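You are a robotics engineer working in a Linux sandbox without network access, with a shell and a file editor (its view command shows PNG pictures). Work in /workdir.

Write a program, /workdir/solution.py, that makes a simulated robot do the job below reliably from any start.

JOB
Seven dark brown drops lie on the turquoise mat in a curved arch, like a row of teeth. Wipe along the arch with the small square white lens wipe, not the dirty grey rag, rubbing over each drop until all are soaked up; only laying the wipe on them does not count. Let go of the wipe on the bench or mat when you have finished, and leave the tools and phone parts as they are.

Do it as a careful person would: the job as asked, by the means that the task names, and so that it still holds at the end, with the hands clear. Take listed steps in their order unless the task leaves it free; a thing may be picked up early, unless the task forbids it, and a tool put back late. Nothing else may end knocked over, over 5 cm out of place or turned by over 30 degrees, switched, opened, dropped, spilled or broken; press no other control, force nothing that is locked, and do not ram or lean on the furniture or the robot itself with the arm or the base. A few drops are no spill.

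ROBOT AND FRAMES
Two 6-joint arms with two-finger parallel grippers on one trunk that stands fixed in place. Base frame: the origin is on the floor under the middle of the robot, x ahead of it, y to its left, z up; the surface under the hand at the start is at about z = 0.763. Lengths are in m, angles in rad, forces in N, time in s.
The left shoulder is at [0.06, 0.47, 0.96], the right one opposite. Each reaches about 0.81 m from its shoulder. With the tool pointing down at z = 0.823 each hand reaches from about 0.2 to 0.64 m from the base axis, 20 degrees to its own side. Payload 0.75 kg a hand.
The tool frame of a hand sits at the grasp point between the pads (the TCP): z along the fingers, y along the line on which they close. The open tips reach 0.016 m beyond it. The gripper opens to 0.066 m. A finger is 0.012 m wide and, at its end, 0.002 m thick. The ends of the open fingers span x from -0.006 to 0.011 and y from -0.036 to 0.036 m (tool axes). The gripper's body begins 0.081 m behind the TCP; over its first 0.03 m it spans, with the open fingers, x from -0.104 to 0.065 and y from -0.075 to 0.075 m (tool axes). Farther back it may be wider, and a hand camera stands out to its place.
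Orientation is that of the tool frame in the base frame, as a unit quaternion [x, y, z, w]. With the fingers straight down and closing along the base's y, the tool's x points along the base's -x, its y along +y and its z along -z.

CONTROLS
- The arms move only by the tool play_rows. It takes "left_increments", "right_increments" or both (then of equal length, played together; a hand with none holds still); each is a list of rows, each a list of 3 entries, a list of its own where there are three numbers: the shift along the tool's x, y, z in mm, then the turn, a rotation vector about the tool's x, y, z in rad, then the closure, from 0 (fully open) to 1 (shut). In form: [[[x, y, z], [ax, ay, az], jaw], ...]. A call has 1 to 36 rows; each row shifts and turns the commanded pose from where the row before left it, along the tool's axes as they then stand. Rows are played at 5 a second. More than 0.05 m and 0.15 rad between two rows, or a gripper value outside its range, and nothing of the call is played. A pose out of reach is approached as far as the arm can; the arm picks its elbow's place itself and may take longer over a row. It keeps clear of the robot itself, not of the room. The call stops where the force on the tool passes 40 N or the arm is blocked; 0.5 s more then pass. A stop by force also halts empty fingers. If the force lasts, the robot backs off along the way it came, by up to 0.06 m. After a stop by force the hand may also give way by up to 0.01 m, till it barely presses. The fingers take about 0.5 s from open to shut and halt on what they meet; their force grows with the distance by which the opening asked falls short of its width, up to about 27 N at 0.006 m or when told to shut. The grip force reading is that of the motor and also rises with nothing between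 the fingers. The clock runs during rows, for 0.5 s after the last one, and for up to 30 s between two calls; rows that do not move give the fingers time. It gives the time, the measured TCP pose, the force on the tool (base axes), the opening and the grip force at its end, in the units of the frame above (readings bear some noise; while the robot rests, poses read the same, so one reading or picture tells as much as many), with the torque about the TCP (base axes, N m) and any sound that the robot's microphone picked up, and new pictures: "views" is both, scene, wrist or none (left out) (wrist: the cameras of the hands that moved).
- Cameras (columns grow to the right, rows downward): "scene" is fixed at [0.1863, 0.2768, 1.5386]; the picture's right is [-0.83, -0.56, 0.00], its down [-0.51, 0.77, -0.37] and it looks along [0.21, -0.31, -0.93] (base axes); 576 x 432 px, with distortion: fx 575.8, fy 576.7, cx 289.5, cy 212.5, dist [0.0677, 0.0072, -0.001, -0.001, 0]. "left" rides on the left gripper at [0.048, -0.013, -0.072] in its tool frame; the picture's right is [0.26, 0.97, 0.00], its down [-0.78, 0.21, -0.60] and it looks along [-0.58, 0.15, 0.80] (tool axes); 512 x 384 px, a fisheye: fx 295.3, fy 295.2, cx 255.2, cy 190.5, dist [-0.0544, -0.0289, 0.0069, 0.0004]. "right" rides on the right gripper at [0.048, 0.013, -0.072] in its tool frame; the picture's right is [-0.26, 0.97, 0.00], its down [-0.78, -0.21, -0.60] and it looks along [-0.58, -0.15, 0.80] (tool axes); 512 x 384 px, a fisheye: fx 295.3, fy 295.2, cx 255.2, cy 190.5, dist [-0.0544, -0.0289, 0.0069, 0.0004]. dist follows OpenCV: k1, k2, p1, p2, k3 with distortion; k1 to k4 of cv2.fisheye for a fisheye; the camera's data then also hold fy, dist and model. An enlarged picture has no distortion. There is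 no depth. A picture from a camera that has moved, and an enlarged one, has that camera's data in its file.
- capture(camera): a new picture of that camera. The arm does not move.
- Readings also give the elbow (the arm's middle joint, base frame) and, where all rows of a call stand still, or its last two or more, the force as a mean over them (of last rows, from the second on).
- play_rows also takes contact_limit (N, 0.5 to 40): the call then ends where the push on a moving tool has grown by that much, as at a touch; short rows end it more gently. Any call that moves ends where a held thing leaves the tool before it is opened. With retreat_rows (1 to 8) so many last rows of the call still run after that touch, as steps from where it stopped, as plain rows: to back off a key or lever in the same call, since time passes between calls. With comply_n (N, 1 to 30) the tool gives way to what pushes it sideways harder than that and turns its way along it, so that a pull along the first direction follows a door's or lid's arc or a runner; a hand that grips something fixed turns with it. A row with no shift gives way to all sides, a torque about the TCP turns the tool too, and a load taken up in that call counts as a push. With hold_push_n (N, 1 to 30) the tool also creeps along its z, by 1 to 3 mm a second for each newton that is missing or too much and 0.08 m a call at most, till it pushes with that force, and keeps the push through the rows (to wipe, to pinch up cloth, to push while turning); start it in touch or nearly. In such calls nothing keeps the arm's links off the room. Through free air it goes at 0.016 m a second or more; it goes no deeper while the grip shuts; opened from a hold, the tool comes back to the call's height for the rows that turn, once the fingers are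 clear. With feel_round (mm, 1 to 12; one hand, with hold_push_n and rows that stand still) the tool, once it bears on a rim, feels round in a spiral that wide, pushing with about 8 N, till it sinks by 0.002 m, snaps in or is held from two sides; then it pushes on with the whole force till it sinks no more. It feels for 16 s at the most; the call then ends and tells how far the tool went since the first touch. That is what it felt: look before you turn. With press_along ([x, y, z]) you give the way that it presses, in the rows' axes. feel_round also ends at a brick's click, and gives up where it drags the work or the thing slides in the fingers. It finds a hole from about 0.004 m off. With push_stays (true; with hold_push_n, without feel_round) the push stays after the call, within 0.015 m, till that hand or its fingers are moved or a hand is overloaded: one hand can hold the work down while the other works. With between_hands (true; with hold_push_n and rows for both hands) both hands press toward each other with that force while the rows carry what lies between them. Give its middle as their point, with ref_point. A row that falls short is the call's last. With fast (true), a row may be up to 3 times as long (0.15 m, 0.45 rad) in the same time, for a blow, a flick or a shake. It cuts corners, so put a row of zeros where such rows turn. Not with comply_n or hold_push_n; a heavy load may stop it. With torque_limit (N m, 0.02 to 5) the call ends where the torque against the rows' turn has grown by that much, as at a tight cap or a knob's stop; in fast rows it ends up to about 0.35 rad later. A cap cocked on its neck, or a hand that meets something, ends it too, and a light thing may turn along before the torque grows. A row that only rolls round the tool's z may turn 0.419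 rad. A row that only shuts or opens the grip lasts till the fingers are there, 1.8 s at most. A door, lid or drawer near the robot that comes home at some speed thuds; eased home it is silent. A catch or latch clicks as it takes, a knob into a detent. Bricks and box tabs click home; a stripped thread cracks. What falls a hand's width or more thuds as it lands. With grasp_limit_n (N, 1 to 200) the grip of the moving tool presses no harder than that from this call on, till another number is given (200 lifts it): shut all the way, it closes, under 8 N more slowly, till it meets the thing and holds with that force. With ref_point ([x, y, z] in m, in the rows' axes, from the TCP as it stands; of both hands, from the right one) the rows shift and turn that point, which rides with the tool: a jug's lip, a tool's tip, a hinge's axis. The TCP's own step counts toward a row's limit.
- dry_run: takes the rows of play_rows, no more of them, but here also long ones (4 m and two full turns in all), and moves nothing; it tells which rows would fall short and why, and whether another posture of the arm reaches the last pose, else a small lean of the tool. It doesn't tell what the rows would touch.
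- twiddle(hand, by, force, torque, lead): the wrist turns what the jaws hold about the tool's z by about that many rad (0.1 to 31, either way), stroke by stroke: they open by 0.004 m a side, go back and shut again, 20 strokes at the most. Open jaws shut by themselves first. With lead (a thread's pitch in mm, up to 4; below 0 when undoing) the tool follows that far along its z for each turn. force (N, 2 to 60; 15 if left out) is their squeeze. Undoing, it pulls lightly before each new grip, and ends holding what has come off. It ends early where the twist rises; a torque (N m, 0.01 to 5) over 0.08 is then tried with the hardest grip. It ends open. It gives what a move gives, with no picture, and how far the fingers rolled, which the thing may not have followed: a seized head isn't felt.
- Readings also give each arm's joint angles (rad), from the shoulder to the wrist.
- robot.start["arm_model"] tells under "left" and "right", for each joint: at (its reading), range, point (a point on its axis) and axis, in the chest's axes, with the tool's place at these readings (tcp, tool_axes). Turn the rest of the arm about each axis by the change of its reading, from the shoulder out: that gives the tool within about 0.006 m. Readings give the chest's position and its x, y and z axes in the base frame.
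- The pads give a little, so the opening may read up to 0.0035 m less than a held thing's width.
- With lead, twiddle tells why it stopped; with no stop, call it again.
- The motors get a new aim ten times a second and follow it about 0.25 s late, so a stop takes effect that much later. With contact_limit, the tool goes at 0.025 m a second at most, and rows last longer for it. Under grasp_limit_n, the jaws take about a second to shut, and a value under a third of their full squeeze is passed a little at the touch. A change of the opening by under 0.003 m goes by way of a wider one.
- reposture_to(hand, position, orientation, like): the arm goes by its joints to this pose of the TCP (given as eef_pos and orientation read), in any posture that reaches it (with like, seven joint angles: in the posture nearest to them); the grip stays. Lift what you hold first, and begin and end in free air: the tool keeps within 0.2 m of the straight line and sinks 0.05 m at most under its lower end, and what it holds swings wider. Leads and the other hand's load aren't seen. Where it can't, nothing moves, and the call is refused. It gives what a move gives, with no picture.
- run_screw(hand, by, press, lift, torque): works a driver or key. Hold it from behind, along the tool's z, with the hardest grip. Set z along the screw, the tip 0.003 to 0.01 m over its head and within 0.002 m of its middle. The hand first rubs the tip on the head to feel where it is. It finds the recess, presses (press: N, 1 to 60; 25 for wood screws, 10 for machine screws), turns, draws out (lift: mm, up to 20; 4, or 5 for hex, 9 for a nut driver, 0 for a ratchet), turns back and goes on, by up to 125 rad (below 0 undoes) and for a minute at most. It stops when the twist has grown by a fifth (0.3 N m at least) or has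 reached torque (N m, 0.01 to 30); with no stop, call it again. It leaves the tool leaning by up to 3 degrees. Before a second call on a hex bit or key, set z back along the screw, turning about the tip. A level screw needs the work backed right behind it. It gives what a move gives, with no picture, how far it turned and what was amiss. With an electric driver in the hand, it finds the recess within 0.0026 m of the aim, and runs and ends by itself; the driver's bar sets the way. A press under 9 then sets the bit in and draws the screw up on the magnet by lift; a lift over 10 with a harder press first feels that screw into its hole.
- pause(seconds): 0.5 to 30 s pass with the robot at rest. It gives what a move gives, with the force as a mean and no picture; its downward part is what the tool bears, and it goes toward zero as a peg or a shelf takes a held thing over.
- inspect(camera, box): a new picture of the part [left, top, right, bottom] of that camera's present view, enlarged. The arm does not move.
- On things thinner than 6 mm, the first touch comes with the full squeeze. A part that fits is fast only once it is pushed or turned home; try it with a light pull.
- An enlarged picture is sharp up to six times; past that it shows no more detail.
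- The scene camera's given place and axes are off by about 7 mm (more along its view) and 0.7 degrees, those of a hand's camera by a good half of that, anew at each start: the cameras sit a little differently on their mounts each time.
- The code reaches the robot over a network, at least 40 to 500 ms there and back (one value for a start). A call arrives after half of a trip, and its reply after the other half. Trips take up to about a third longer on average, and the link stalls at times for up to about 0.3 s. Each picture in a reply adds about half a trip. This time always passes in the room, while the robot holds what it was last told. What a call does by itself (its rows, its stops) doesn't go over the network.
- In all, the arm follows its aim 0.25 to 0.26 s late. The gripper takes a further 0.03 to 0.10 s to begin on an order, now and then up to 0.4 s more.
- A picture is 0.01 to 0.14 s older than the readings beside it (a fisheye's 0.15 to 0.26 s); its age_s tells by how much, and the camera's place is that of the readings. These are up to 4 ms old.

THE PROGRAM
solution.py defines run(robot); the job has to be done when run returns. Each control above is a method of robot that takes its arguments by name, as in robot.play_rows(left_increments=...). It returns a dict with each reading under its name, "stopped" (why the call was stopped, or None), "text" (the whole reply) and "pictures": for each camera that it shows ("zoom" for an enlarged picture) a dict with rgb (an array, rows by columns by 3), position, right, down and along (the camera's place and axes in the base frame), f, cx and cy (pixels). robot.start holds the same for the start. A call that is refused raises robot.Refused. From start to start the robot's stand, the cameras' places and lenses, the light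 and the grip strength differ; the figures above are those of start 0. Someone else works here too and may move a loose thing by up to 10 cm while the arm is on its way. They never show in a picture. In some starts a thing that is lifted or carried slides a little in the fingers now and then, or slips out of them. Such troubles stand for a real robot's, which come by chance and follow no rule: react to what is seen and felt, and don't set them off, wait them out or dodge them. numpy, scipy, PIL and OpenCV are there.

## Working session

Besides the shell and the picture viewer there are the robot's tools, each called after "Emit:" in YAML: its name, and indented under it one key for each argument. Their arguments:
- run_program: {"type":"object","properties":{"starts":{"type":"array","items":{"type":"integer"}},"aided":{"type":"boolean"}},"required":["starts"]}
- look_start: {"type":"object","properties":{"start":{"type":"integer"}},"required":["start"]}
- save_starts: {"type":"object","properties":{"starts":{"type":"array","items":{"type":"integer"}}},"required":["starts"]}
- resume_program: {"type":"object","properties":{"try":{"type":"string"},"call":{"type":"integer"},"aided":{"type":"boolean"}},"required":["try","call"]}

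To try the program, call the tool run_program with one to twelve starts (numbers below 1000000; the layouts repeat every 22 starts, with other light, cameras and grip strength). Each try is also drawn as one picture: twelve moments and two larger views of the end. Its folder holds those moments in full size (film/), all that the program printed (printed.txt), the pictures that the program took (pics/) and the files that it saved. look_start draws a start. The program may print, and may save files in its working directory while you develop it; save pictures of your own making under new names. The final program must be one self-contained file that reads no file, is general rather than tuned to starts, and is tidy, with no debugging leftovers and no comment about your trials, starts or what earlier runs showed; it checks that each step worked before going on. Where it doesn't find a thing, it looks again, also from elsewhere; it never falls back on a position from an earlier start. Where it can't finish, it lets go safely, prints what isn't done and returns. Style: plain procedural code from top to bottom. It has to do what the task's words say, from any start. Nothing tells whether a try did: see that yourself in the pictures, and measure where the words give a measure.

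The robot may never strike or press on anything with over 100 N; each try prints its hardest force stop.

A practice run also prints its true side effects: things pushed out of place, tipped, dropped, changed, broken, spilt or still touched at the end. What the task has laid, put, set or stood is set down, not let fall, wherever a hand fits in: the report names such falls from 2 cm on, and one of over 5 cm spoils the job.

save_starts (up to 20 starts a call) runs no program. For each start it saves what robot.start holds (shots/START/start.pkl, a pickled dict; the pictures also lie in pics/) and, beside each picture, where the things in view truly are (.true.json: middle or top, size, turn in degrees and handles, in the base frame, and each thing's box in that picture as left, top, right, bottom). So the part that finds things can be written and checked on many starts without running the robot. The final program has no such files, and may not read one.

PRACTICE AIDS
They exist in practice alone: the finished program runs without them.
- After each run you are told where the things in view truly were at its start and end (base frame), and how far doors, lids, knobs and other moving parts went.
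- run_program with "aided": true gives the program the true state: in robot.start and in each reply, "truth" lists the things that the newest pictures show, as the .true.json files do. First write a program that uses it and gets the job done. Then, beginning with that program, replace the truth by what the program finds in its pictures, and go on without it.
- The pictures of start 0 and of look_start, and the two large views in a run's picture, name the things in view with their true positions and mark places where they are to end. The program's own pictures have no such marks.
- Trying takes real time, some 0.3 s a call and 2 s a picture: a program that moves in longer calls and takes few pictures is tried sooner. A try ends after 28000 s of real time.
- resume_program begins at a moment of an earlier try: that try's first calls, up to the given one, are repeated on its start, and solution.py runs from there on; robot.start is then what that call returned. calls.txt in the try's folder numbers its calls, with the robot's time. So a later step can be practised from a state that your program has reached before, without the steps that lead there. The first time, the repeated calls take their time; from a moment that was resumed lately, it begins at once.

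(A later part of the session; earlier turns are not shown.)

```bash
cd /workdir; cat dev/build.py dev/ov.py dev/close.py; sed -n 495,553p solution.py; cat runs/034_start7/calls.txt | head -50
```

```text
"""build.py EXP RUN: solution.py = main.py without run() + bench data of an earlier run + experiment"""
import sys,re,glob,json,ast,base64,numpy as np,cv2
from PIL import Image
sys.path.insert(0,'/workdir/dev'); import main as M
def lp(f):
    j=json.load(open(f[:-4]+'.json')); p={k:(np.array(v) if isinstance(v,list) else v) for k,v in j.items()}
    p['rgb']=np.array(Image.open(f).convert('RGB')); return p
s=open('/workdir/dev/main.py').read(); s=s[:s.index('def run(robot)')]
d='/workdir/runs/'+sys.argv[2]; L=open(d+'/log.txt').read().splitlines()
shift=re.search(r'shift (\[.*?\])',[l for l in L if l.startswith('seen')][0]).group(1)
arch=[l for l in L if l.startswith('arch [')][0][5:]
S=np.array(ast.literal_eval(shift)); A=np.array(ast.literal_eval(arch))
b=M.map_bench(M.top_view(lp(d+'/pics/003_scene.png'),S),A+S,S); cv2.imwrite('/tmp/clear.png',b['clear']*255)
png=base64.b64encode(cv2.imencode('.png',b['clear'],[cv2.IMWRITE_PNG_BILEVEL,1])[1]).decode()
s+='''
def resumed(robot, jaw=1.0, yaw=0.0):
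    import base64
    log("arch", np.array(%s)); log("seen shift", np.array(%s))
    arm = new_arm(robot, "left"); arm["jaw"] = jaw; shift = np.array(%s); arch = np.array(%s) + shift
    robot.start["pictures"] = robot.capture(camera="scene")["pictures"]
    clear = cv2.imdecode(np.frombuffer(base64.b64decode("%s"), np.uint8), 0) > 0
    return arm, map_bench({"mat": clear, "pale": clear & False}, arch, shift)
'''%(arch,shift,shift,arch,png)
open('/workdir/solution.py','w').write(s+open('/workdir/dev/'+sys.argv[1]).read())
"""rectified, contrast-enhanced surveys with the glides that led to them: ov.py RUN [first last]"""
import sys,glob,json,re,ast,numpy as np,cv2
sys.path.insert(0,'/workdir/dev')
import main as M
from PIL import Image,ImageDraw
def lp(f):
    j=json.load(open(f[:-4]+'.json')); p={k:(np.array(v) if isinstance(v,list) else v) for k,v in j.items()}
    p['rgb']=np.array(Image.open(f).convert('RGB')); return p
T=[]
for arg in sys.argv[1:]:
  d,*sel=arg.split(':'); d='/workdir/runs/'+d
  L=open(d+'/log.txt').read().splitlines()
  shift=np.array(ast.literal_eval(re.search(r'shift (\[.*?\])',[l for l in L if l.startswith('seen')][0]).group(1)))
  arch=np.array(ast.literal_eval([l for l in L if l.startswith('arch [')][0][5:]))+shift
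  fs=sorted(glob.glob(d+'/pics/*zoom.png'),key=lambda f:int(f.split('/')[-1].split('_')[0]))
  S=[[]]
  for l in L:
    if l.startswith('ZOOM'): S.append([])
    if l.startswith('GLIDE'): S[-1].append(np.array(ast.literal_eval(l[6:])))
  S=S[:-1][-len(fs):] or [[]]*len(fs); fs=fs[-len(S):]
  c=arch.mean(0)-[0.03,-0.012]; res=0.0005; W,H=520,320
  gy,gx=np.meshgrid(c[1]+res*(W/2-np.arange(W)),c[0]+res*(H/2-np.arange(H)))
  px=lambda p:((c[1]-p[1])/res+W/2,(c[0]-p[0])/res+H/2)
  for k in (eval('list(range(len(fs)))[%s]'%':'.join(sel)) if sel else range(len(fs))):
    p=lp(fs[k]); uv=M.project(p,np.dstack([gx,gy])-shift).astype(np.float32)
    im=cv2.remap(p['rgb'].astype(np.float32),uv[...,0],uv[...,1],cv2.INTER_LINEAR)
    R,G,B=im.transpose(2,0,1); mat=((G>1.5*R)&(B>1.5*R)&(B>0.95*G)&(G>60))
    yy,xx=np.mgrid[:H,:W]/500.; X=np.stack([xx**i*yy**j for i in range(4) for j in range(4-i)],-1); w=mat.copy()
    for _ in range(8):
        bg=X@np.linalg.lstsq(X[w],im[w],rcond=None)[0]; w=mat&(B>0.985*bg[...,2])&(B<1.06*bg[...,2])
    r=(im/np.maximum(bg,1)).astype(np.float32); rs=cv2.GaussianBlur(r,(0,0),0.7)
    pud=((r[...,2]<0.6)&(G>1.02*B)&(G>R)&(r[...,1]>0.17)).astype(np.uint8); pud[:15]=0; pud[:,:15]=0; out=[]
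    for q in cv2.findContours(cv2.morphologyEx(pud,cv2.MORPH_CLOSE,np.ones((5,5))),cv2.RETR_EXTERNAL,cv2.CHAIN_APPROX_NONE)[0]:
        m=cv2.drawContours(np.zeros_like(pud),[cv2.convexHull(q)],-1,1,-1)>0
        if m.sum()>6:
            pos=np.array([gx[m].mean(),gy[m].mean()])
            if pos[0]<arch[:,0].max()+0.022 and pos[1]>arch[-1,1]-0.075 and np.median(r[m&(pud>0)][:,0])<0.85: out.append((m.sum()*0.25,m.sum()*0.25*-np.log(np.percentile(r[m&(pud>0)][:,1],25)),np.linalg.norm(arch-pos,axis=1).min()))
    print('   ',[round(o[0]) for o in out])
    txt='%s/%d n %d area %d aOD %d near sites %d'%(d[-11:],k,len(out),sum(o[0] for o in out),sum(o[1] for o in out),sum(o[1] for o in out if o[2]<0.015)); print(txt)
    I=Image.fromarray(np.clip(210+(rs-1)*700,0,255).astype(np.uint8)); D=ImageDraw.Draw(I)
    for q in arch: x,y=px(q); D.ellipse([x-14,y-14,x+14,y+14],outline=(0,160,0))
    for i,s in enumerate(S[k]): D.line([px(q) for q in s],fill=(0,0,255)); D.text(px(s[-1]),str(i),fill=(255,0,0))
    D.rectangle([0,H-14,330,H],fill='white'); D.text((4,H-13),txt,fill=(200,0,0)); T.append(I)
n=min(3,len(T)); O=Image.new('RGB',(W*n,H*((len(T)+n-1)//n)))
for k,t in enumerate(T): O.paste(t,(W*(k%n),H*(k//n)))
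O.save('/tmp/o.png')
"""close.py x y half RUN:k ... raw rectified close-ups"""
import sys,glob,json,re,ast,numpy as np,cv2
sys.path.insert(0,'/workdir/dev'); import main as M
from PIL import Image,ImageDraw
def lp(f):
    j=json.load(open(f[:-4]+'.json')); p={k:(np.array(v) if isinstance(v,list) else v) for k,v in j.items()}
    p['rgb']=np.array(Image.open(f).convert('RGB')); return p
x,y,h=map(float,sys.argv[1:4]); T=[]
for a in sys.argv[4:]:
    d,k=a.split(':'); d='/workdir/runs/'+d; L=open(d+'/log.txt').read().splitlines()
    shift=np.array(ast.literal_eval(re.search(r'shift (\[.*?\])',[l for l in L if l.startswith('seen')][0]).group(1)))
    fs=sorted(glob.glob(d+'/pics/*zoom.png'),key=lambda f:int(f.split('/')[-1].split('_')[0])); p=lp(fs[int(k)])
    gy,gx=np.meshgrid(y+np.linspace(h,-h,500),x+np.linspace(h/2,-h/2,250))
    uv=M.project(p,np.dstack([gx,gy])-shift).astype(np.float32)
    I=Image.fromarray(cv2.remap(p['rgb'],uv[...,0],uv[...,1],cv2.INTER_CUBIC)); ImageDraw.Draw(I).text((3,3),a); T.append(I)
n=min(3,len(T)); O=Image.new('RGB',(500*n,250*((len(T)+n-1)//n)))
for k,t in enumerate(T): O.paste(t,(500*(k%n),250*(k//n)))
O.save('/tmp/a.png')
        arm["jaw"] = 0.4
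        play(arm, [arm["aim"]] * 4)
        arm["jaw"] = 0.0
        rise(arm, HOP_Z)
        move(arm, [*path[1] - [0.05, 0], HOP_Z])
        lying = hand_view(arm)["pale"] & (np.linalg.norm(GRID - path[1] - [0.005, 0.01], axis=2) < 0.03)
        log("lying", lying.sum() * CELL ** 2 * 1e6)  # DEV
        if lying.sum() * CELL ** 2 > 6e-5:
            return True
    return False



def resumed(robot, jaw=1.0, yaw=0.0):
    import base64
    log("arch", np.array([[0.3382, 0.1657], [0.3641, 0.1589], [0.3808, 0.1412], [0.388, 0.1162], [0.381, 0.0926], [0.3636, 0.0729], [0.3383, 0.0669]])); log("seen shift", np.array([0.0105, -0.0048]))
    arm = new_arm(robot, "left"); arm["jaw"] = jaw; shift = np.array([0.0105, -0.0048]); arch = np.array([[0.3382, 0.1657], [0.3641, 0.1589], [0.3808, 0.1412], [0.388, 0.1162], [0.381, 0.0926], [0.3636, 0.0729], [0.3383, 0.0669]]) + shift
    robot.start["pictures"] = robot.capture(camera="scene")["pictures"]
    clear = cv2.imdecode(np.frombuffer(base64.b64decode("iVBORw0KGgoAAAANSUhEUgAAA+gAAAV4AQAAAAAbbsowAAAgAElEQVR4AaTBMc/EWn7Y59+fpEMKEkAuVMiFYR5DRcrd0kCAJYUUal26290PEOC6c2FpDhUBcqcF0iRV1t8gKl1cXHJtwNt5U6ZIxOO4iAtDZGDDpEOeE3Jmzgxn3jnvfefqeYQQsXhjwVW8gFG8qWo5aDSeECIWbyy4ihdoNG+qWg4ajSeEiMWbM67iBRfxrqrloNF4QohYvDXhKl6YM9510hw0Gk8IEYvnIq7EYhTvOmkOGo0nhIjlRrgSS6N510lz0NV4QohYbhrNhdg14W0nzUFX4wkhYrnpaq7cWPC2k+agq/GEELHcGMWV62redtIcdDWeECKWmznj6tTwvpPmoKvxhBCx3KwJfxuOo67GE0LEcuMi/jYcR12NJ4SI5U7423AcdTWeECKWu0bzt+A46mo8IUQsd13NDyeWo67GE0LEcmcUP5xYjroaTwgRy91Y8MOJ5air8YQQsdyNBT9cvHDU1XhCiFju5owfLl446mo8IUQsd3PGD5dOHHU1nhAilrs544dLJ466Gk8IEcvdWPDD5QNHXY0nhIjlrqu5+uaXvCsfOOpqPCFELDcu4ipeGs2b8oGjrsYTQsRyMxZc5UOjeVM+cNTVeEKIWG4azVXVNpo3lT1HXY0nhIjFWxOuxCK8q+w56mo8IUQsXldzlU4I7yp7jroaTwgRy5WL8MreRbyrajnqajwhRCxXc4Z30i7iXVXLUVfjCSFiuTIKz7EmvKtqOepqPCFELFddzVW8sCa8q2o56mo8IUQsV43mKp1YE95VtRx1NZ4QIpYrwSt71oR3VS1HXY0nhIjlYk3wHKwJ76pajroaTwgRy8VYcJUP4CLeVfYcdTWeECKWi67mouwBF/GufOCoq/GEELGcuYgrx054Vz5w1NV4QohYzsaCi3Ri19W8KZ046mo8IUQsZ13NRdWyGwveFC8cdTWeECKWs0ZzFi+crQlvEstRV+MJIWI5azRn+cCF8C7HUVfjCSFiORMuyp6LruZNJ81BV+MJIWI5Ey6qloux4E1Vy0FX4wkhYjkTLqqWizXhTWXPQVfjCSFi2bmIi6rlSnhTPnDQ1XhCiFh2LuKiarnqat6TThx0NZ4QIpadi7ioWq7GgvfECwddjSeEiOVMuDhprtaE94jloKvxhBCxnAkXJ40nvMlx0NV4QohYzoQLx01X856T5q6r8YQQsZwJZ2K5GQveU7XcdTWeECKWM+EsnbhZE95T9tx1NZ4QIpYz4azsuWs0X/f3/j35wF1X4wkhYjkTzk6au67m6/70z0gn7roaTwgRy1mj2aQTB2PB150a4oW7rsYTQsRy1mg2VcuR8HWu0fHCnVF4Qo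hYzhoNiOVBo/kqsV0tljuj8IQQsZw1Gih7HnQ1XyXWKBx3RuEJIWI562oQy6Ox4KviZc44aW6MwhNCxHLW1VD2PHIRXxUva0LVcmMUnhAiljOjwPFM+Kp0chFlz41ReEKIWM7GYvndiWfCV6UTQj5wYxSeECKWs/X3B7w//2dcCV+VDzQ6nbgxCk8IEcuzNalaLoSvyge6Ol64MQpPCBHLs7FIJy6Eryp7jBLLjVF4QohYnhnFSXMmfFXVMhY4bozCE0LE8qyrKXvOGs0XnTRzxknjGYUnhIjlWVeD46zRfNFJsyZULZ5ReEKIWJ41GtKJXaP5IgcuouzxjMITQsTyrNHASbNpNF/kwEXkA55ReEKIWJ41GkgnNo3mixwgpBOeUXhCiFieNZpN1QJdzdeIBbo6XvCMwhNCxPKs0WziBehqvkYsYJRYPKPwhBCxPGs0u7IHo/iaeAHGAodnFJ4QIpZnXc0uXqDRfE06AXPGSXNlFJ4QIpZnRnGWTghflA/AmlC1XBmFJ4SI5dlYcHHSwhflA+Aiyp4ro/CEELE8WxOunPBF+cBGyAeujMITQsTyQaO5yEe+qOzZNDqduDIKTwgRywdG8a6yZ9PoeOHKKDwhRCwfrAnvKns2XS2WK6PwhBCxfNRo3lT2bIzCcWUUnhAilo/GgjflA5ux4KS5MApPCBHLC8Kb8oHNnFG1XBiFJ4SI5QWjeE8+sFkTyp4Lo/CEELG8MGe8Jx/YuIh84MIoPCFELK8I78kHdkI6cWEUnhAillfGgrfkA7tGxwsXRuEJIWJ5xUW8pezZdbVYLozCE0LE8pLwlrJnZ5RYLozCE0LE8lJX846yZzcWOC6MwhNCxPKSi3hH2bObM6qWM6PwhBCxvGYUb6hadmtC2XNmFJ4QIpbX5ow3VC07F1H2nBmFJ4SI5TUX8Yaq5UxIJ86MwhNCxBKwJnxd1XLW6HjhzCg8IcgR0mi+7KQ562qxnBmFJwQ5QuaMLztpzozCcWYUnhDkCBK+7KQ5GwtOmp1ReEKQI8govspxMWecNDuj8IQgR9Ca8FWOizWhatkZhScEOcIazdeI5cJFlD07o/CEIEfYWPA1YrlwEfnAzig8IcjxCeFr4oUrIZ3YGYUnBDmeTBk3RvEl8cJVo+OFnVF4QpDjya9/ys2a8CXxwlVXi2VnFJ4Q5HjSnNhoza7RfEU6cWWUWHZG4QlBjifNCVj/sGc3FnxFOnE1Fjh2RuEJQY4nctIw/8HAWaP5gnTias44aTZG4QlBjidy0jD/wcDZWPAF+cDVmlC1bIzCE4Icj1xUtTCWA2drwhfkA1cuouzZGIUnBDkeuSgfYCwHLsaC75cPeEI+sDEKTwgRyyMXiQVT9VysCd+v7PGEdGJjFJ4QIpZHa0LZY6qeK6P4XmWP1+h4YWMUnhAilkdrgli6n/V4wl3ZMxZ8ULV4XS2WjVF4QohYHq0JVG33sx7PKK7ygY3wQdXiGSWWjVF4QohYHq0JxEvzv/bcCBf5wK6reVa1eGOBY2MUnhAilkdrApyasudmztiJ5WzOeFa1eHPGSQNG4QkhYnm0JuzygTuj2Jw0Zy7i2UnjrQlVCxiFJ4SI5dGasEsnDhoNYrlqNE9OGs9FlD1gFJ4QIpZHa8JOLEeNJp24chFPTpobIR8Ao/CEELE8cr8zs6taDlxE2eMZxSPHXaPzATAKTwgRy5P2Hyg28cLR+CPLo67mxnHX1ekEGIUnhIjlmYvYVS2fmjNuHHdGxQtgFJ4QIpYPjGKTD3zKRXhiuTNKLGAUnhAilg/WhJ3jc43mSix3Y4EDjMITQsTyUaPZ5AOf6mquxHI3Z5w0GIUnhIjlIxexEcunxoKreOFuTahaMApPCBHLC41mU7V8Zs64ihfuXETZg1F4QohYXjCKTTrxmTXhKl44EPIBjMITQsTywliwc3zGRVzFCweNTicwCk8IEcsLc8au7PlMo7lIJw4aHS9gFJ4Q5Hhhzjg7aT5hFBfpxEFXiwWj8IQgxwtzxlk+8Ik54yKdODAKB0bhCUGOF8aCM7F8RrhIJw7GgpPGKDwhyPHCWHBRtXzCKM7ygYOxoGoxCk8IcrwwFlzEC5+YM87ygYM5o+wxCk8Icrww/v5/LDg7aT4hnOUDB2tCPmAUnhDkeGH8g0k4ywc+YRS7fODAReQDRuEJQY4XxnIwip1YPrEm7MqeIyGdMApPCHK8MP64dxFnVcsnhF3Zc9ToeMEoPCHI8cL44x6j2MULnzCKTdlz1Oh4wSg8IcjxwvzHLWvC2UkT5iI2VctRV4vFKDwhyPGCE6DR7NKJT3Q1ULUcGSUWo/CEIEfInHHm+MScAVXL0VjgMApPCHIECWf5wCcaDSfN0Zxx0kbhCUGOIKPYieUTcwYnzdGccdJG4Q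lBjqA14axq+USjcTxYE6rWKDwhyBHWaHbpxCfWRCwPXETZG4UnBDnC1oSzk+YTzV9MPBLK3ig8IcjxiUazywc+Mf9xy6NG54NReEKQ4xNjwU4sb+nqdDIKTwhyfEY4q1re0dXpZBSeECKWz4wFu3zgHUbFi1F4QohY7oqBJy5iFy+8YyzixSg8IUQsN2u68Kyr2YjlHWMh1ig8IUQsN+OPLM/Ggp3jHXOGMwpPCBHLjfkHlg+E3UnzhjXBGYUnhIjlpqsdHxjFpmp5w5pw+oXCE0LEctPok+aDRgNlzxtcRPUvFJ4QIpabRp80HxgFpBPfb/3DnjMXUXYKTwgRy02jq5YP1gQQy/dr/mLiQshNgSeEiOVGqFo+6mrA8b3mLF64aHT6Hwo8IUQsN0LV8tGcAWXP9+nqeOGi0fF/LPCEELHcCGXPC42GdOJ7uIh44aKr5W8KPCFELDdC2fPCnEG88D2MIl646Gr5mwJPCBGL5yLKnlcE4oXvIZBOXBjFUOAJIWLxXETZ84r58V/99wufMwrygYux4Jtf4gkhYvFcRNnz2vq7E58ToGq5GAu++SWeECIWz0VULQG/+jmfmjMQy9Wc8ZPf4glBDs9FVC0/UKMhnbhaE4oBTwhyeC6iavlh1gSoWq7WhAMhyOG5iJPmhzEKxOK5iAMhyOG5iJPmhxEgnfBcxIEQ5PBcxEnzgxgFVC03woEQ5PBchOOHESBeuBMOhCCH5yIcP8hYAFXLXaO5E4Icnotw/CACiOWgq7kTghyei8QCa7rwHqOAsuegq7kTghyei+IFGIuT5h1rwsZxZBR3QohYbiSdAKPygTe4iE06cWQUd0KIWG66n/WAUfHC180Zu6rlaCy4E0LEcrP+jxroahxftSacxQsP5ow7IUQsTxpN1fJ9xoKjk+bBnHEnhIjlSaPJB75PV3MQLzxaE+6EELE8aTTxwvdpNAdVy6M14U4IEcuTRoPj+zSaO7E8cRF3QohYnjQaqpbvIRyUPU9cxJ0QIpYnjYZ04nsId/HCB8KdECKWJ40GHJ9zEXeOj4Q7IUQsT7oaqFo+tSbcVC0fCXdCiFiejAWQD3xqzvDygRcazY0QIpYnawLEC58yiqt44ZVGcyOEiOWZsDlpPuEivLLnla7mRggRy7OuBsqeTzQa76R5pau5EULE8mzOgHzgtfHHPWPBjeMlo7gRQsTyzEWAWF4yCvK/qvHE8pJR3AghYvmgq4GT5pmL+CBeeGksuBFCxPLBWABlzxMX8VG88NJYcCOEiOUDFwH5wBOj+CheeGksuBFCxPJRoyFeeLQmvBAvvDRn3AghYvnIKMDxyCheiBdemjNuhBCxfLQmQNVy5CJeSSdemjNuhCDHC42GfOBoLHglnXhpTbgRghwvGAXxwlFX80o+8NKacCMEOV5YE8BxsCa8VPa8tCbcCEGOVwQ4ae6M4qWT5qU14UYIcrzS1VD23DWaV8Tymou4EULE8sqcQTpxJ7yUTrzmIm6EELG8JBAv3AmvlD0BLuJGCBHLS2MBjjvhI7EEuYgbIUQsL60JVC03jeaZWMJcxI0QIpbXGk0+cGMUT+KFzwg3QohYXhsL4oW7scDL/8lfTHwf4UYIEctrLkIsdy7i6qT5AuFGCBFLQFdz0tytCWeOLxFuhBCxBMwZP/4tB0aB46sajSeEiCWkqyl7DprvWr6s0XhCiFhC1gQcP1Sj8YQQsQQ1mqolSGs+0dV4QohYgv5rSj4Q0v2s5xNdjSeEiCWs0fFCgIvygU90NZ4QIparP/9nPOtqTprXjEonPmEUnhAilos1cTwzinzgNUEsnzAKTwgRy8VYVC1P5gyxvGIU4PiEUXhCiFgujCp7nqwJnDQvCJuTJswoPCFELBddnQ88cRHkAx+tCZuqJcwoPCFELBeNTieeNRqxfDRnbKqWMKPwhBCxXAjxwjOj4KT5YCzYVC1hRuEJIWK5EMTybM6g7PnAKDZVC0SWl4zCE0LEcuYixPKBQDrxgVFsqhbW5KR5ZSzwhBCxnLkIHB8YBY4PuppN1cKcVS2vjAWeECKWMxfBSfNszqBqedbVbKoW5qxqeWUs8IQQsZytCZw0z1wE+cCzrmZTtTBnVcsrY4EnhIjlbE2gavmg0YjlWVezqVqYs7LnlbHAE0LEcrYmUPZ8MBZQtTzpajZVC2NR9tw54Wos8IQQsZytCeQDH6wJ5ANPuppN1cJYlD035n/+Ny0XY4EnhIjlzEWQTnwkIJYnXc2m7GEsyp4bKfKeiznDE0LEcuYiSCc+6mo4aR51NZuyh7Eoe8BFnDRrQtlzMWd4QohYzlwE8cJHYwH5wCOj2OQDjEU+AHMGjrGg7LmYMzwhRCwXAmL5yEUQLzwyik0+wFjkA9DVkA+Npuy5mDM8IUQsFw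JieaHR4HhkFJt8gLHIB0C4ygcu5gxPCBHLRaPB8YJRUPY8MIpNPsBY5AOsCVf5wMWc4QkhYrloNJw0H60JpBMPxoJNPsBY5APMGVf5wMWc4QkhYrnoaqhaXhAQy4OxYJMPMBbpBEZxlQ9czBmeECKWi66GquWFroaT5mgs2KQTjEU6QVdzlQ9czBmeECKWC6Og7HlhLKBqORoLNunE/+uKdIJGc5UPXMwZnhAilouxgHzghTWBfOBoLNikE93/9st0AsErey7mDE8IEcvFnEE68UqjwXE0FmziheZXfTrhIryy52LO8IQQsVysCaQTrxgFVcvBWLARS/OrPp1wEV7ZczFneEKIWC7WBOKFV9YE0omDOWMjluZXfTqxJnhVy8Wc4QkhYrlwEYjlpUaD42DO2Iil+3mfTqwJXtlzMWd4QohYrgTE8pJRULXczRk7h6n7dGJN8MqeiznDE0LEciWA46U1gXTibs7YOUzdpxNrglf2XMwZnhAilqtGw0nzUqMRy92csXOYuk8n1gQvH7iYMzwhRCxXXQ1lz0tGwUlzM2fsHOM3v0on1gQvH7iYMzwhRCxXXQ35wEtrAvnAzZyxc9j/W6UTa4KXD1zMGZ4QIpYroyCdeK3RxAs3c8bOgVHpxJzh5QMXc4YnhIjlaiwAsbxkFJw03pqwc2BUOjFneOnExZzhCSFiuZozNmXPK3MGZY+3JuwcGJVOzBleOnExZ3hCiFiu5ozdSfOCiyCd8NaEnQOj0ok5w0snLuYMTwgRy9WasCt7LmzEQaPB4bmInQOj0ok5w4sXLuYMTwgRy5WL2KUTF+Nfau6MgqrlykXsHBiVTswZXrxwMWd4QohYPGEnlgvzs5a7sYB84MpF7BwYlQ/MGV68cDFneEKIWDzhzHHRnVru1gTEcuUidifNWOQDc4YXL1yMBZ4Q5PAaza5qOWu+azloNJw0Fy5id9KMRT4wZ3jxwsVY4AlBDq+r2eUDZ1L2HIwFlD1Xwu6kGYv8Gz1nePHCxVjgCUEOr6vZxQtnkg8crAmkE1fCrmoZi9/7/f/r/8vw4oWLscATQsTiGcWZY+eidOKo0eC4EnZVy5z93f9i/vk/x4sXLsYCTwgRizcWnFUtGxeJ5cgoqFouhF3VMmf/8N/+H//4N3jxwsVY4AkhYvHmjLN8YLMmnDQHawLpxIWwq1rW5Jv/6f/8x7/BixcuxgJPCBGLN2ecxQubNaFqORLAcdFoNlWLi//mR9/909/gxQsXY4EnhIjFWxMuHJs5Ix846mqoWs4azaZq4c//hx99909/gyeWi7HAE0LE4rmIi5MG5ox44WgsIB84azSbqoVBivab3+KJ5WIs8IQQsdwIF2UPzBliOXIRxAtnjWZT9sCc8ZPf4onlYizwhBCx3AgX+QDMGZy0E+4aDY6zRrMpe2BN+Mlv8cRyMRZ4QohYbhrNWToBawJlP/9xy82cwUmz62o2Zc9G+MlvuXFcjAWeECKWm67mLF7YVL8mncYf99y4CMqeXVezKXvg//lf9E9+y43jYizwhBCx3HQ1Z2LZNVqsqXruGk0+sOtqNmUP8+98V//kt9ycNGdjgSeEiOXGKC7ygY1RnP7oZz13RpFO7LqaTT6AUT//1Te/5OakORsLPCFELDdjAfQK4oXNWJD/k+9a7taEeGHX1WzyAbpa9d/8kpuT5mws8IQQsdzMGTBlgGMzZ0DVcucicOy6mk0+QKNV/80vualazsYCTwgRy82cAX/6Z0DVAi4CqpaDRlO1bLqaTT5Ao1X/819xU7WcjQWeECKWmzUBqj/SkE5sGg1Vy8FYkA9sjGKTD9Bo1feKm6rlbCzwhBCx3LgIqP6FArFsjIKq5cBFxAsbo<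 truncated 9402 characters >vi5gITsrTlDkHfk8XcVQY9rqIieCkPE2ZcxC2dBFHhWGvi5gITsrTlDkHcU0XcVQY9rqIieAiI08x/OCfc7b8f81Wa7qIo8Kw10VMBBcZeYrmR7/J2Yr/8NcjdBFHhWGvi5gILjLyFGXO3uo3/3kDXcRRYdjrIiaCi4w8hTXsFYatIeCoMOx1ERPBRUaeQD32ZGRnCDgqDHtdxERwkZEn6CL24pqdIeCoMOx1ERPBRUaeoEnYU/aGgKPCsNdFTAQXGXmCKmMnrtlTj6PCsNdFTAQXGXmCMmdHOVCPo8Kw10VMBBcZeQJrYP1qZCIcFYa9LmIiuMjIIlIYwBqof7ZhYg0T5aCLmAguMrLEEKQbwBrofbaqz9dAmTNRDpqEieCkLNEkYQuUOSg79h9roMqYKAdNwkRwUpaoMhmBMgcFBMIWaBJuyMhBlTERnJQlrEGBMkdGGAIIW2AIuOH3HFQZE8FJWUKgMFBlyAhdBH7PTpWx5/cclDkTwUlZQD1YraHKkBGqDPyenSFgz+85sIaJ4KQsMASwWkOTICOUOfg9O+qxJyMHwpHgpCwwBJBuoEnweyhz8Ht21ONAORCOBBcZWaCLIK6hi/B7sAb8nh31OCgMe8KR4CIjCzQJxDV0EWEL1oDfs6MeBzKyZw0TwUVGFmgSCFsYAsIWBPB7dtRj4vd0n26sYSK4yMgCVQZhC0NAXIMAfs+e4CS4yMgCVQZ+D+oR1yCA37MnOAkuMrJAmYOMoB7pBgQIW/YEJ8FFRhYoc5AR1GO1BgHClj3BSXCRkQXKHFBQj9UaBIhrdoYAJ8FFRhYoc0BhCEg3IEBcs9MkOAkuMrKANYBCkxDXIEC6YafMcRJcZGQBawCFMieuwRpIN+xYg5PgpCxgDaAgELZgDazW7AhugpOygDWAMgTg92ANrNbsCG6Ck7KANYDSRSAjWAOrNTuCm+CkLGANUJgmARSsgdWarf6vcBOclAWsAQpTZUBcYw0Uhq0qw01wUhawBihMmQN+jzVQGLbKHDfBSVnAGqAw1rClWAOFYcsa3AQnZQFrgMIIO4WxBgrDljW4CU7KAtYAReGxUxhroDBsCTMEJ2UBa4Ci8NhZra2BwsBgvmKG4KQsYA1QFB476abMoTDQJMwRnJQFrAGKvw/YSTdlDoXBGmYJTsoCZQ4Ufx+wE9dVBoVRj3mCk7JAmQPF3wfsxHUXwWo9BMwTnJQFqgwo/j5gJ64RWK27iHmCk7JAlQE6BOyELQxBumkS5glOygJVBugQsBO2gKSbKmOe4KQs0CSADgE7YQvY/7etMuYJTsoCTQIyDgE7fg+Uf9OXOfMEJ2WBJgEZh4AdvwfKv+nLnHmCk7JAF4GMQ8CO3wPlq9Ea5glOygJdBH4/BOz4PVDmag3zBCdlgSEAvx8CdvwesEatYZ7gpCwwBBC26rHj94CgwgWCk7KAehC26rETtqAeKlwgOClLCMS1euyELQwBKlwgOClLWENcq8dO2EIXocIFgpOyRJmTbtRjJ66hSVDhAsFJWaLKSDfqsRPX0CSocIHgpCzRJMQ1wk5cQ5WhwgWCk7JEF0FhhJ10A2WOChcITsoS6kHYWsNWuoEyR4ULBCdlEWtArWEr3YA1MlrDPMFJWaTKYPXKsLVagyCjNcwTnJRFughE2VmtQZDRGuYJTsoiXcSkMKiHjNYwT3BSFukiJoVBPfzeGuYJTsoiTcJEYQjwe2uYJzgpizQJE4UhIGytYZ7gpCxSZdyQEbqIsLWGeYKTskiZcyNsoYuIa2uYJzgpi1jDjXQDTUJcW8M8wUlZRJgUBpqEuBYuEJyUJdQj/EPCjgJVRlwLFwhOyhJdRPq7iC0ZgSojroULBCdliSah+PuAL7/C74EyJ66FCwQnZYkqQ9VjVRK2QJkT18IFgpOyRJmjCKtXJt0A1hC2wgWCk7KENTJiTfo2X60Bawhba5gnOClLCH6PNWmZFQYQCFtrmCc4KQuoh99jTfxtVhhQD8LWGuYJTsoCQ4DfY034u0wB9cDvhQsEJ2WBLsLvsSb8XabAEIDfCxcITsoCTYLfY43/r1lhYAjA74ULBCdlgSrD77GGdV4Y6CLwe+ECwUlZoMyREWuAwkAXgd8LFwhOygLWICPWAIWBJoGwFS4QnJQFBFCsAQoDTQJhaw3zBCfl8dQDFGGrMFBlELbWME9wUh5vCIDCCFuFgSoDv7eGeYKT8nhNAqx+47FVGChz8HvhAsFJebwqA+IqYaswUObg/8XjAsFJebwyB0TZUaDMwf+LxwWCk/J4Zc6RAtaA/xePCwQn5fGs4UgBa0AGjwsEJ+XxhCMZAQFk8LhAcFIeTziSERC2Ro8LBCfl0dTjyO9BPbZUuEBwUh5NPY7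iGtRjS61hnuCkPJp68u8JBwoMAVtqDfMEJ+XRhiBsIvZkBIaALbWGeYKT8mhDEP8xYE9GoIvYUmuYJzgpjzYE8b977MkIdBFbag3zBCfl0YYg/c5jT0agSQAZrWGe4KQ82hCk33nsyQg0CSCjNcwTnJRHG4L0O489vweqDPB7a5gnOCmPNgTpdx57fg9UGRC21jBPcFIebQjS7zz2/B4ocyDdWMM8wUl5tCFI/zVgz++BMgfSjTXME5yURxuC+A8Re2ELWAOs1tYwT3BSHm0Iwt9l7IUtYA2gWMM8wUl5tCFgEteAADJiDfMEJ+XRhoCt8D8CiGtAINIWa5gnOCmPNgRspd95kG5APVitwRrmCU7Ko6nH1motkG5gCKAwYA3zBCfl0dRjqzDWsFrDEEBhwBrmCU7K4wlbhbGG1Rq6CJR1bg3zBCfl8YQtpcxZraGLQP+//7UWLhCclMezBlDKnNUauggZJWyFCwQn5fHKHGSkylitoUmQwQv/7HGB4KQ8XpWBjFQZqzU0CX4XhH/2uEBwUh6vSUBGqgwUmgS/C8Im4gLBSXm8LgKUJoHVmiYh/I9A/j3hAsFJebwhAJQqg3RDkxA2EXXCBYKT8njqAUqVQVzTJMR/iPjiay4QnJQFBChMmUPY0iTEf4h4/YYLBCdlAWugMNaA39NFpN8mvH7DBYKTskCVwWotgIx0Eem3CcZwgeCkLNAkkH7n8fwDyhCw+nXCZYKTssAQQPzHgE9+T2HUY1XyCIKTsoB64P8x4ee/ZbXGms++4REEJ2UJYe+//jfSDVXGowhOyhLWsDN6pBvU41EEJ2WJMmdLRiGuoYt4DMFJWaLK2PJ7a+IauojHEJyUJZqErbC1Jq6hi3gMwUlZoovYiusyj2toEh5DcFKWGAK20k2VxTVUGY8hOClLqMfWat0kcQ1VxmMITsoi1gCF6aK4hjLnMQQnZZEyB5QhSDdgDY8hOCmLNAnIiHqFAWt4DMFJWaSLIGzhqy8Ba3gMwUlZRD2Iaw6ERxGclGWsYbXmQNgKei4QnJRl1EO5IWwFPRcITspyzY9GdoSt5x+4QHBSlhPSDVvC1ie/5wLBSVlsCAhbtoStn/+WCwQnZbEmQUa2hK2f/5YLBCdlsTKHwgDC1pdfcYHgpCxmDazWgLD15VdcIDgpiwmQbgBh68uvuEBwUpZSD4hrQNj68isuEJyUpYYAiGtA2PryKy4QnJSluggIW0DY6gMuEJyUpboI8HtAAPlLwAWCk7JUkwAyAgL4XcAFgpOyVJWxpYAA4X8EXCA4KUtVGVuFAQHS7zwuEJyUpaqMrdUa9YCi8LhAcFKWKnO2VmvUA9LvPC4QnJSlypytdIN6QFwLFwhOylJlzla6QT0groULBCdlKWvYimvUA+JauEBwUpayhq24Rj0gbIULBCdlKWEnrlEPCFvhAsFJWUrYiWvUA8JWuEBwUpYSduIa9YCwFS4QnJSlhJ24Rj0gbIULBCdlKWEnrlEPCFvhAsFJcfvqSx4g7MQ16gFhK1wgOClOTaI8QNiJa9QDwla4QHBSnITVmvuEnbhGPSBshQsEJ8Wl+um/rjbcJ+zENeoBYStcIDgpDkOw+pefbrhP2IlruggIW+ECwUlxKP+21R/V3GcNW3FNkwBxLVwgOCkPG4LCkNTcZw1bcU2TAHEtXCA4KQ8r/7aFr7/gPmvYimuqDIhr4QLBSXmQeoWBf/g77rOGrXRDlQFxLVwgOCkPqj5tgW8+4z5r2Eo3VBkQ18IFgpPyEPUKA3zzGfdZw1a6ocqAdCNcIDgpD6k+bdl6/4L7ypyt1ZoqA9KNcIHgpDxAvcKw9ftPuK/M2SoMVQas1sIFgpPygOrTlp3ff8J9VcaWQpUBq7VwgeCkPEAKw86H59zXJICMUGVAYYQLBCflvurTlr0Pz7mvSQC/hyoDGREuEJyUe4agMOz96Yfc10WA30OVgd8jXCA4KfeUf9ty8Kcfct8QAGELVQZhi3CB4KTcI4Xh4OMz7lMPiGuoMohrrGGe4KSca37ScqMLeYAAqzVU+YZ0gzXME5yUc1IYbnQhDyhzKAxU/9s7VmusYZ7gZbhehQAAE5xJREFUpJxpftIy6UIeUGWgQPW//5bCYA3zBCfljBSGyeDzgC7C74Hq81dmtabMmSc4KXdVn7YcDb8y3KcecQ1Un/9LELaUOfMEJ+WOISgMR8OvDA+wpjBA9fna2pEyZ57gpNxR/m3LLbWGBwx/s2ar+nxtTWGsYZ7gpJwagsJwS1+tcas+X1uzWlvDPMFJOVV92nJCX61xqz5fC+nGGuYJTsopKQwn9NUat+rztRDXwgWCk3Ki+UnLHfkat+rz33jEtXCB4KSckMJwR7bBrfnHwiNshQsEJ+VW9WnLXdkGt9EbAsL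WGuYJTsqReoXhrmzDnCEgbK1hnuCkHHVxy5k3r5kzBMS1NcwTnJSjarXhzJvXzOki4toa5glOylH5G8OZr79gThcR19YwT3BSjv7bf+Xc118wp4uIa2uYJzgpR199ybl3L5nTRaQba5gnOClHUcu5dy+Z00WkG2uYJzgpR1HLuW8+Y84QsFpbwzzBSTlKas598xlzhoDVWrhAcFKOkppz718wRz0KI1wgOClHX3/BufcvmCUowgWCk3L09Rece/+CWdaO6nGB4KQcff0F596/YFb1aTsEXCA4KUfvXnKujZjVfboZAi4QnJSjdy859+E5lwwBFwhOytG7l5z78JxLhoALBCfl6JvPOPfhOZd0ERcITsrR+xec6wPmqMcjCE7K0fsXnPv4jDlVxiMITsrR+xec+/iMGV3EYwhOytHvP+Hcx2fMqDIeQ3BSjj4859zoMcMaHkNwUo4+POfc4DNDeBTBSTn68Jxzg4+bejyK4KQc/emHnBt83LqIRxGclKOPzzingluZ8yiCk3L08Rnn1BqchMcRnJSjj884p9bgoh6PIzgpR13IObUGly7icQQn5agLuccYXJqExxGclKPB5x5jcClzHkdwUo4Gn3vyNS7CllLmXCA4KUfDrwzn8jUO6gGrNepxgeCkHKk1nFvnOAwBxDVgDfMEJ+VIreHcOueOdy+50UXIyJZwgeCkHKk1nHvzmlND2HOji4hrtoQLBCflSF+tObfJONX8aORGk7BasyVcIDgpt/I15zYZp6pMudEkKDvCBYKTcitfc26Tccoa5UaV+T071jBPcFJu5WvOvXvJKUHZ+vgMyjyu2bGGeYKTcivbcK5OOKEeylb1TwZrVmt2ypx5gpNy681rztUJJ4aAwgBlsVYPZa/MmSc4KbfevObc+xec6CLSDVB+vhkCGdkrc+YJTsqtN6859/4FJ5qEuAbKX9RDELbslTnzBCfl1tdfcK6NOFFlhC1Q/qLuorhmr8yZJzgpt9695FwbcaLMCVug/EXdRemGvTJnnuCk3Hr3knMfnnPCGvweKH9Rd1G6Ya/MmSc4KbfeveTch+ecEPB7oPxF3SSrNZJuoMyZJzgpt96/4FwfcEs9kBEof1E3yWrdRchImTNPcFJuvX/BuY/PuNVFgALlL+oqK0yVQWHKnHmCk3Lr/QvOfXzGrSYBCgPVz+oyV8ocVusyZ57gpNxqI859fMatKgMKA9XP6jJXrIF0U+bME5yUWx+ec270uFXmwGoN1c9qaxRrIK7LnHmCk3Lrw3PODT63rAHSDVQ/q60dsQbCtsyZJzgptz4859zgc8saIN1A9bPa2hFrIGzLnHmCk3Lrw3PODT63hK24hurTVvweayBsy5x5gpNy6+Mzzqk1TNRjK66h+rQVv8caCNsyZ57gpNz6+Ixzag2TIWArrqH69M+e31Pm4PdlzjzBSbn18Rnn1BomXcRWXEP16Z+9sKXMwe/LnHmCk3Lr4zPOqTVMmoStuIbmJ3/2wpYyB78vc+YJTsqtLuQeY5hUGVvpBpqf/NmLa8oc/L7MmSc4KbcGn3vyNZMqY2u1hubHXZBuKHPw+zJnnuCk3Bp87snXTMqcrcJA8+MuSDeUOfh9mTNPcFJuDT735GsmZc6WAs2PuyDdUGXg92XOPMFJuTX8ynBunTOxBpARaH7cBemGKgO/L3PmCU7KLbWGc29eM7EG8Hug+XEXpBuqDPy+zJknOCm31BrOvXnNxBogbIHmx12QbmgS8HtrmCc4KbfUGs69ec3EGiCuge4HXZBu6CLwe2uYJzgpt/TVmnObjIk1QLoBuh90wWrNEIDfW8M8wUm5pa/WnHv3komwtVoDQ9gFqzXqQdhawzzBSbmlr9ace/eSibBVGED/+j+C1RqsIWytYZ7gpJzI15x795KJsKXsvPk/gtUamoSwLXPmCU7KiWzDuTphIoCM7A3Bag1DQNiWOfMEJ+VEtuFcnXBDPcDv2RuCdAN0UVxXGfMEJ+XEm9ecqxNuqAeELXtDkG5g+Jsy3VQZ8wQn5cSb15x7/4IbQwCELXtDkG6gSX9drKuMeYKTcuLrLzjXRtzoIiCu2RuCdAPl3zYhVcY8wUk58fUXnGsjbjQJsFqzNwTpBuyveqgy5glOyol3LznXRtyoMqAw7A1BugGREcqceYKTcuLdS859eM6NMgcZOVAv3aAehaHMmSc4KSe++YxzfcANayDdcKBeumEIWK0pc+YJTsqJbz7jXB9wQ4DCcKBeXNNFpBusYZ7gpJx4/4JzH59xoB7IyA314pomIa6xhnmCk3Li/QvOjR4HXQTphhvqxTVVRthiDfMEJ+XE7z/h3Ohx0CSgTNSLa6oMv8ca5glOyonff8K5weegyghbJurFNVWG32MN8wQn5cSH55wbfA7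KnHTDkYQtTYKMlDnzBCflxJ9+yDkVDgRWa44kbOkiUMqceYKTcuJPP+ScWsOOeqDcEr9nCKAwZc48wUk58fEZ59QadtRDRm6J34NAYcqceYKTcuLjM86pNex0EX7PLZERrKEwZc48wUk5MfjcYww7TULYcktkhDKnMGXOPMFJOTH43JOv2aky4ppbIiM0CYWxhnmCk3Ji8LknX7NT5qQbblmj0EUUxhrmCU7KicHnnnzNjjWs1tyyRkE9FGuYJzgpJ4ZfGc6tc3YECsMtaxQQFGuYJzgpJ9Qazr15zZZ6oJywRoHy1Yg1zBOclBNqDefevGari5CRE9YUBqqf9ljDPMFJOaGv1px785qtJsHvOWFNYaCLW6xhnuCknMrXnHv3kq0qI2w5Yc1qDfqfN1jDPMFJOZWvOffuJVtlTlxz1CSwWrNnDfMEJ+VUvubcu5dsWUO64ajMYbVmzxrmCU7KqWzDuXcvAfVgteZIgHTDnjXME5yUU9mGc3UCDAEUhol6QFyzZw3zBCfl1JvXnHv/AugiUI66CIhr9qxhnuCknHrzmnPvXwBNgowcNQkQtuxZwzzBSTn19Rece/8CqDL8nqMqA8KWPWuYJzgpp9695NyH50CZE7YcVRng9+xZwzzBSTn17iXnPjwHrCGu2VEByhzwe/asYZ7gpJz65jPOfXgOWEO6Yaf5xRqsAWRkzxrmCU7KqW8+49yH54DAag3lCvtPG7CGLWXPGuYJTsqp9y849/EZqAeFQb3Vb7x0A8JOYdixhnmCk3Lq/QvOfXwGQwAKXRT/MUg3IOwUhh1rmCc4Kad+/wnnPj6DLkJGqLLwD8lqDcJOYdixhnmCk3Lq959w7uMz6CL8HqwBCgPCzmrNjjXME5yUUx+ec27woUnwe9QDZASEnXTDjjXME5yUUx+ec27woUkIW7oI8HtAgGwT1+xYwzzBSTn1px9ybvChSYhrmgSIa0CAL76Oa3aECwQn5dTHZ5wbfmVoEtINZQ6kG0CAOglbdoQLBCfl1MdnnFNraBJWa4StwgACtFHYsiNcIDgpp7qQc2oNTUJh1GNL2RKQP0d+z45wgeCknBp8zumrNU0iI10EyMiWNchfAhnZES4QnJRTg885fbWmSfyeKgP8nq0yR/4SyMiOcIHgpJwafO7J13RR2FLmQNiyVebI4KHsWMM8wUk5pdZwLtvQRekGa4CwZavK8HtrCsOWNcwTnJRTag3nsg1DoCBshS1bTYLfl3lh2LKGeYKTckqt4dyb1xD0IGyFLVtdRNhW2WrNVpkzT3BS7jCGc19/wZ6wFbZsDQFx3STphq0yZ57gpNyRrzn39RfsCVthy5Z6pJsuimu2ypx5gpNyR77m3NdfsCds+T071hRmCOKaLWuYJzgpd6xzzv3D37EnbPk9O9VPe4YgbNmyhnmCk3LHm9ec+4e/Y0/Y8nsm6vk9W9YwT3BS7thknPuHv2PPGsDvmajn92yVOfMEJ+WOTca5r75kzxrA7zkSGdkqc+YJTsodm4xzX33JnjWA33MkKFtlzjzBSbnj3UvOffUle2UO+D1H1hQGKHPmCU7KHe9eci7o2StzQEaOyny1BqqMeYKTcse7l5wLevaqjK3CMKmy1RqoMuYJTsod33zGGf2rnr0mYSuumVRZugGqjHmCk3LH+xecGX7QstdFbPk9kyaJa6DKmCc4KXe8f8GZ7ic1e13EjjLporgGqox5gpNyx/sXnCmLNXtDwE5huNFFYQtUGfMEJ+WO33/CXUOgHKjHzmrNjSEIW6DKmCc4KXd8eM5d1actB+rBz39LuuGGen4PVBnzBCfljg/PuUM9ZSL4f/GIa26oJyNQZcwTnJQ7PjznjurTlomQboS4ZiIoUGXME5yUOz4+45R66YaJNau1NXHNxJrCQJMwT3BS7vj4jFPV52uOylwp87hmYk1hoEmYJzgpd3x8xilRbjU/GmmSuGZS5qs1dBHzBCflji7kRPPjnlvDD1qGIN0wqbJ0A0PAPMFJuWPwuaVeuuHEOgcpDJMmSTegHvMEJ+WOwedW9WnLnCaJa0CYJzgpdww+R+qt1szporgGypxZgpNyh1rDpPrPI7OGIGyBKmOW4KTcodZwQ/2ReUMQtkCTMEtwUu5Qa7hRfdoyTz2/B4aAWYKTcle+5kC9wnDj3Useop6MbAmzBCflrnzNQbXaMAl6HiQoW9YwR3BS7srX7KmnTNQfeZCgbJU5cwQn5a43r9mrftozGQLlQdYUBmgS5ghOyl1vXrOj3mrNZAiUB5V5YYAhYI7gpNz15jU71WrD0RAoDyrz1ZotYY7gpNz19RdsqVcYjoZAeVCVpRu2ypwZgpNy17uXbFWfttwaAuVBTZJu2GoSZghOyl3vXgL61y0nhkB5UJPENVvDJ+9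xE5yUu775DKhWG04MgfKgLoprdvT/TgwuglNhuOObz0D9kVNDoDxoCMKWg+rzkp//Fu9/Wb/5Zfpt+u8eR4JTYbjjtz+H6p8Mp9RTHjQEfs8dSc2BcCQ4FYY7/u0/oX/Vc4d6yoPUk5GHCUeCU2G4o0qpVhvu8kYeJjLyMOFIcCoMd1Sf/+Z/+jNnvvqShwnKw4Qjwakw3NH85HefrzlTJzzMGuVh1jARnArDHV2E8mjWFIYHlTkTwakw3NFFfs+jlXlheFCZMxGcCsMdQ5BueLQyLwwPqjImglNhuCupebwqW615UJUxEZwKw/dQZas1D2oSJoJTYfgemmS15kFNwkRwKgzfQxelGx7URUwEp8LwPXRRuuFBXcREcFqt+R6GIK55UBcxEZxWa76HIQhbHtRFTASn1ZrvYQjClgd1ERPBKd3wPQyB33Nf+fmmSZgITumG72EI/J571AvbKmMiOKUbvochkJF7mkTGMmciOIUt38MQoNxT5qg1TAQnv+d7GAIKwzlrOCW4Kd9DF7Fac064Q3ArDE9X5sQ1e998xkS4Q3BLNzzZEADF//kJVcZOumFLPe4Q3MKWCyrz3at//ONPN0CTsBX+IX35Nluty5wz6QYYAu4QZhSGHfWQwf+3bP0/Z3wPYYs13CH8j1P8PxF3CdckXJNwTcI1CdckXJNwTcI1CdckXJNwTcI1CdckXJNwTcI1CdckXJNwTcI1CdckXJNwTcI1CdckXJNwTcI1CdckXJNwTcI1CdckXJNwTcI1CdckXJNwTcI1CdckXJNwTcI1CdckXJNwTcI1CdckXJNwTcI1CdckXJNwTcI1CdckXJNwTcI1CdckXJNwTcI1CdckXJNwTcI1CdckXJNwTcI1CdckXJNwTcI1CdckXJNwTcI1CdckXJNwTcI1CdckXJNwTcI1CdckXJNwTcI1CdckXJNwTcI1CdckXJNwTcI1CdckXJNwTcI1CdckXJNwTcI1CdckXJNwTcI1CdckXJNwTcI1CdckXJNwTcI1CdckXJNwTcI1CdckXJNwTcI1CdckXJNwTcI1CdckXJNwTcI1CdckXJNwTcI1CdckXJNwTcI1CdckXJNwTcI1CdckXJNwTcI1Cdck/P/FwQEBAAAAQCD+nzZDneQkJznJSU5ykpOc5CQnOclJTnKSk5zkJCc5yUlOcpKTnOQkJznJSU5ykpOc5CQnOclJTnKSk5zkJCc5yUlOcpKTnOQkJznJSU5ykpOc5CQnOclJTnKSk5zkJCc5yUlOcpKTnOQkJznJSU5ykpOc5CQnOclJTnKSk5zkJCc5yUlOcpKTnOQkJznJSU5ykpOc5CQnOclJTnKSk5zkJCc5yUlOcpKTnOQkJznJSU5ykpOc5CQnOclJTnKSk5zkJCc5yUlOcpKTnOQkJznJSU5ykpOc5CQnOclJTnKSk5zkJCc5yUlOcpKTnOQkJznJSU5ykpOc5CQnOclJTnKSk5zkJCc5yUlOcpKTnOQkJznJSU5ykpOc5CQnOclJTnKSk5zkJCc5yUlOcpKTnOQkJznJSU5ykpOc5CQnOclJTnKSk5zkJCc5yUlOcpKTnOQUGUP7O4cKyxQAAAAASUVORK5CYII="), np.uint8), 0) > 0
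    return arm, map_bench({"mat": clear, "pale": clear & False}, arch, shift)
def sweep(arm, path, depth=0.005, lead=SIDEWAYS, turn=0.4):
    path = np.array(path); log("GLIDE", path)
    first, last = unit(path[1] - path[0]), unit(path[-1] - path[-2])
    marks = np.column_stack([[path[0] - SLOPE * first, *path], [HOP_Z] + [TOUCH_Z - depth] * len(path)])
    marks = evenly(marks, np.linalg.norm(np.diff(marks[:, :2], axis=0), axis=1) / 0.002)
    points = marks[:, :2]
    ways = unit(gaussian_filter1d(np.gradient(points, axis=0), 5, axis=0, mode="nearest"))
    outward = unit(points - SHOULDER)
    lean = outward * np.clip(4 * (np.linalg.norm(points - SHOULDER, axis=1, keepdims=True) - 0.53), 0, 0.3)
    aims = points - (TOUCH_Z - MAT_Z) * lean
    for axis in (outward, left_of(outward)):
        aims += SLACK * axis * np.clip(3 * (ways * axis).sum(axis=1, keepdims=True), -1, 1)
    yaws = np.clip(yaw_along(ways, lead), YAW_MIDDLE - YAW_RANGE, YAW_MIDDLE + YAW_RANGE)
    poses = np.column_stack([aims, marks[:, 2], lean[:, 1], -lean[:, 0], yaws])
    rise(arm, HOP_Z); move(arm, poses[0, :3], poses[0, 3:])
    change = np.diff(poses, axis=0)
    poses = evenly(poses, np.maximum(np.linalg.norm(change[:, :3], axis=1) / 0.016, np.linalg.norm(change[:, 3:], axis=1) / turn))[1:]
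    rows = []
    for pose in poses:
        axes = axes_of(arm["aim"])
        rows.append([(1000 * (pose - arm["aim"])[:3] @ axes).tolist(), Rotation.from_matrix(axes.T @ axes_of(pose)).as_rotvec().tolist(), arm["jaw"]])
        arm["aim"] = pose
    t0 = arm["now"]["time"]
    arm["now"] = n = arm["robot"].play_rows(left_increments=rows, views="wrist", contact_limit=40, fast=True)
    log("SWEEP", len(rows), "rows", round(n["time"] - t0, 1), "s", tcp(arm), n["stopped"], n["text"][:300] if n["stopped"] else "", n["left_opening"])
    if n["stopped"]: aim_at_reading(arm)
    rise(arm, HOP_Z)
def loop_path(bench, offset, lane, first=0, end=0.07):
    arch = bench["arch"]; across = unit(arch[0] - arch[-1]); inward = left_of(across)
    line = arch + offset * unit(arch - (arch[0] + arch[-1]) / 2)
    turn = np.radians([0, 30, 60, 90])[:, None]
    bend = line[-1] + (lane - 0.025) * inward + 0.025 * (np.sin(turn) * inward + (1 - np.cos(turn)) * across)
    return np.array([line[0] + 0.02 * inward, *line, *bend, arch[0] + lane * inward + end * across])[first:]
def run(robot):
    arm, bench = resumed(robot)
    bench["rubbed"] |= band(loop_path(bench, 0, 0.04), 0.09)
    for a, b, depth, lead in (((0.305, 0.075), (0.305, 0.22), 0.004, SIDEWAYS), ((0.345, 0.05), (0.335, 0.22), -0.007, SIDEWAYS),
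                              ((0.305, 0.07), (0.29, 0.22), -0.007, IN_LINE), ((0.345, 0.05), (0.365, 0.22), -0.014, IN_LINE)):
        sweep(arm, [a, b], depth, lead); find_puddles(bench, survey(arm, bench))
1 2.5 s play_rows
2 3.7 s play_rows
3 3.9 s capture
4 4.7 s inspect
5 8.2 s play_rows
6 10.0 s play_rows
7 11.3 s pause
8 11.5 s capture
9 14.0 s play_rows
10 15.8 s play_rows
11 17.1 s pause
12 17.4 s capture
13 19.1 s play_rows
14 20.5 s play_rows
15 21.9 s play_rows
16 23.3 s play_rows
17 29.4 s play_rows
18 30.8 s play_rows
19 31.1 s capture
20 32.3 s play_rows
21 35.5 s play_rows
22 37.3 s play_rows
23 41.2 s play_rows
24 49.2 s play_rows
25 50.6 s play_rows
26 52.9 s play_rows
27 53.1 s inspect
28 57.1 s play_rows
29 58.9 s play_rows
30 63.3 s play_rows
31 71.2 s play_rows
32 86.3 s play_rows
33 87.6 s play_rows
34 93.2 s play_rows
35 93.5 s inspect
36 96.2 s play_rows
37 98.0 s play_rows
38 112.5 s play_rows
39 113.9 s play_rows
40 119.5 s play_rows
41 119.8 s inspect
42 124.3 s play_rows
43 126.0 s play_rows
44 135.3 s play_rows
45 136.7 s play_rows
46 139.3 s play_rows
47 141.1 s play_rows
48 150.5 s play_rows
49 151.9 s play_rows
50 157.5 s play_rows
```

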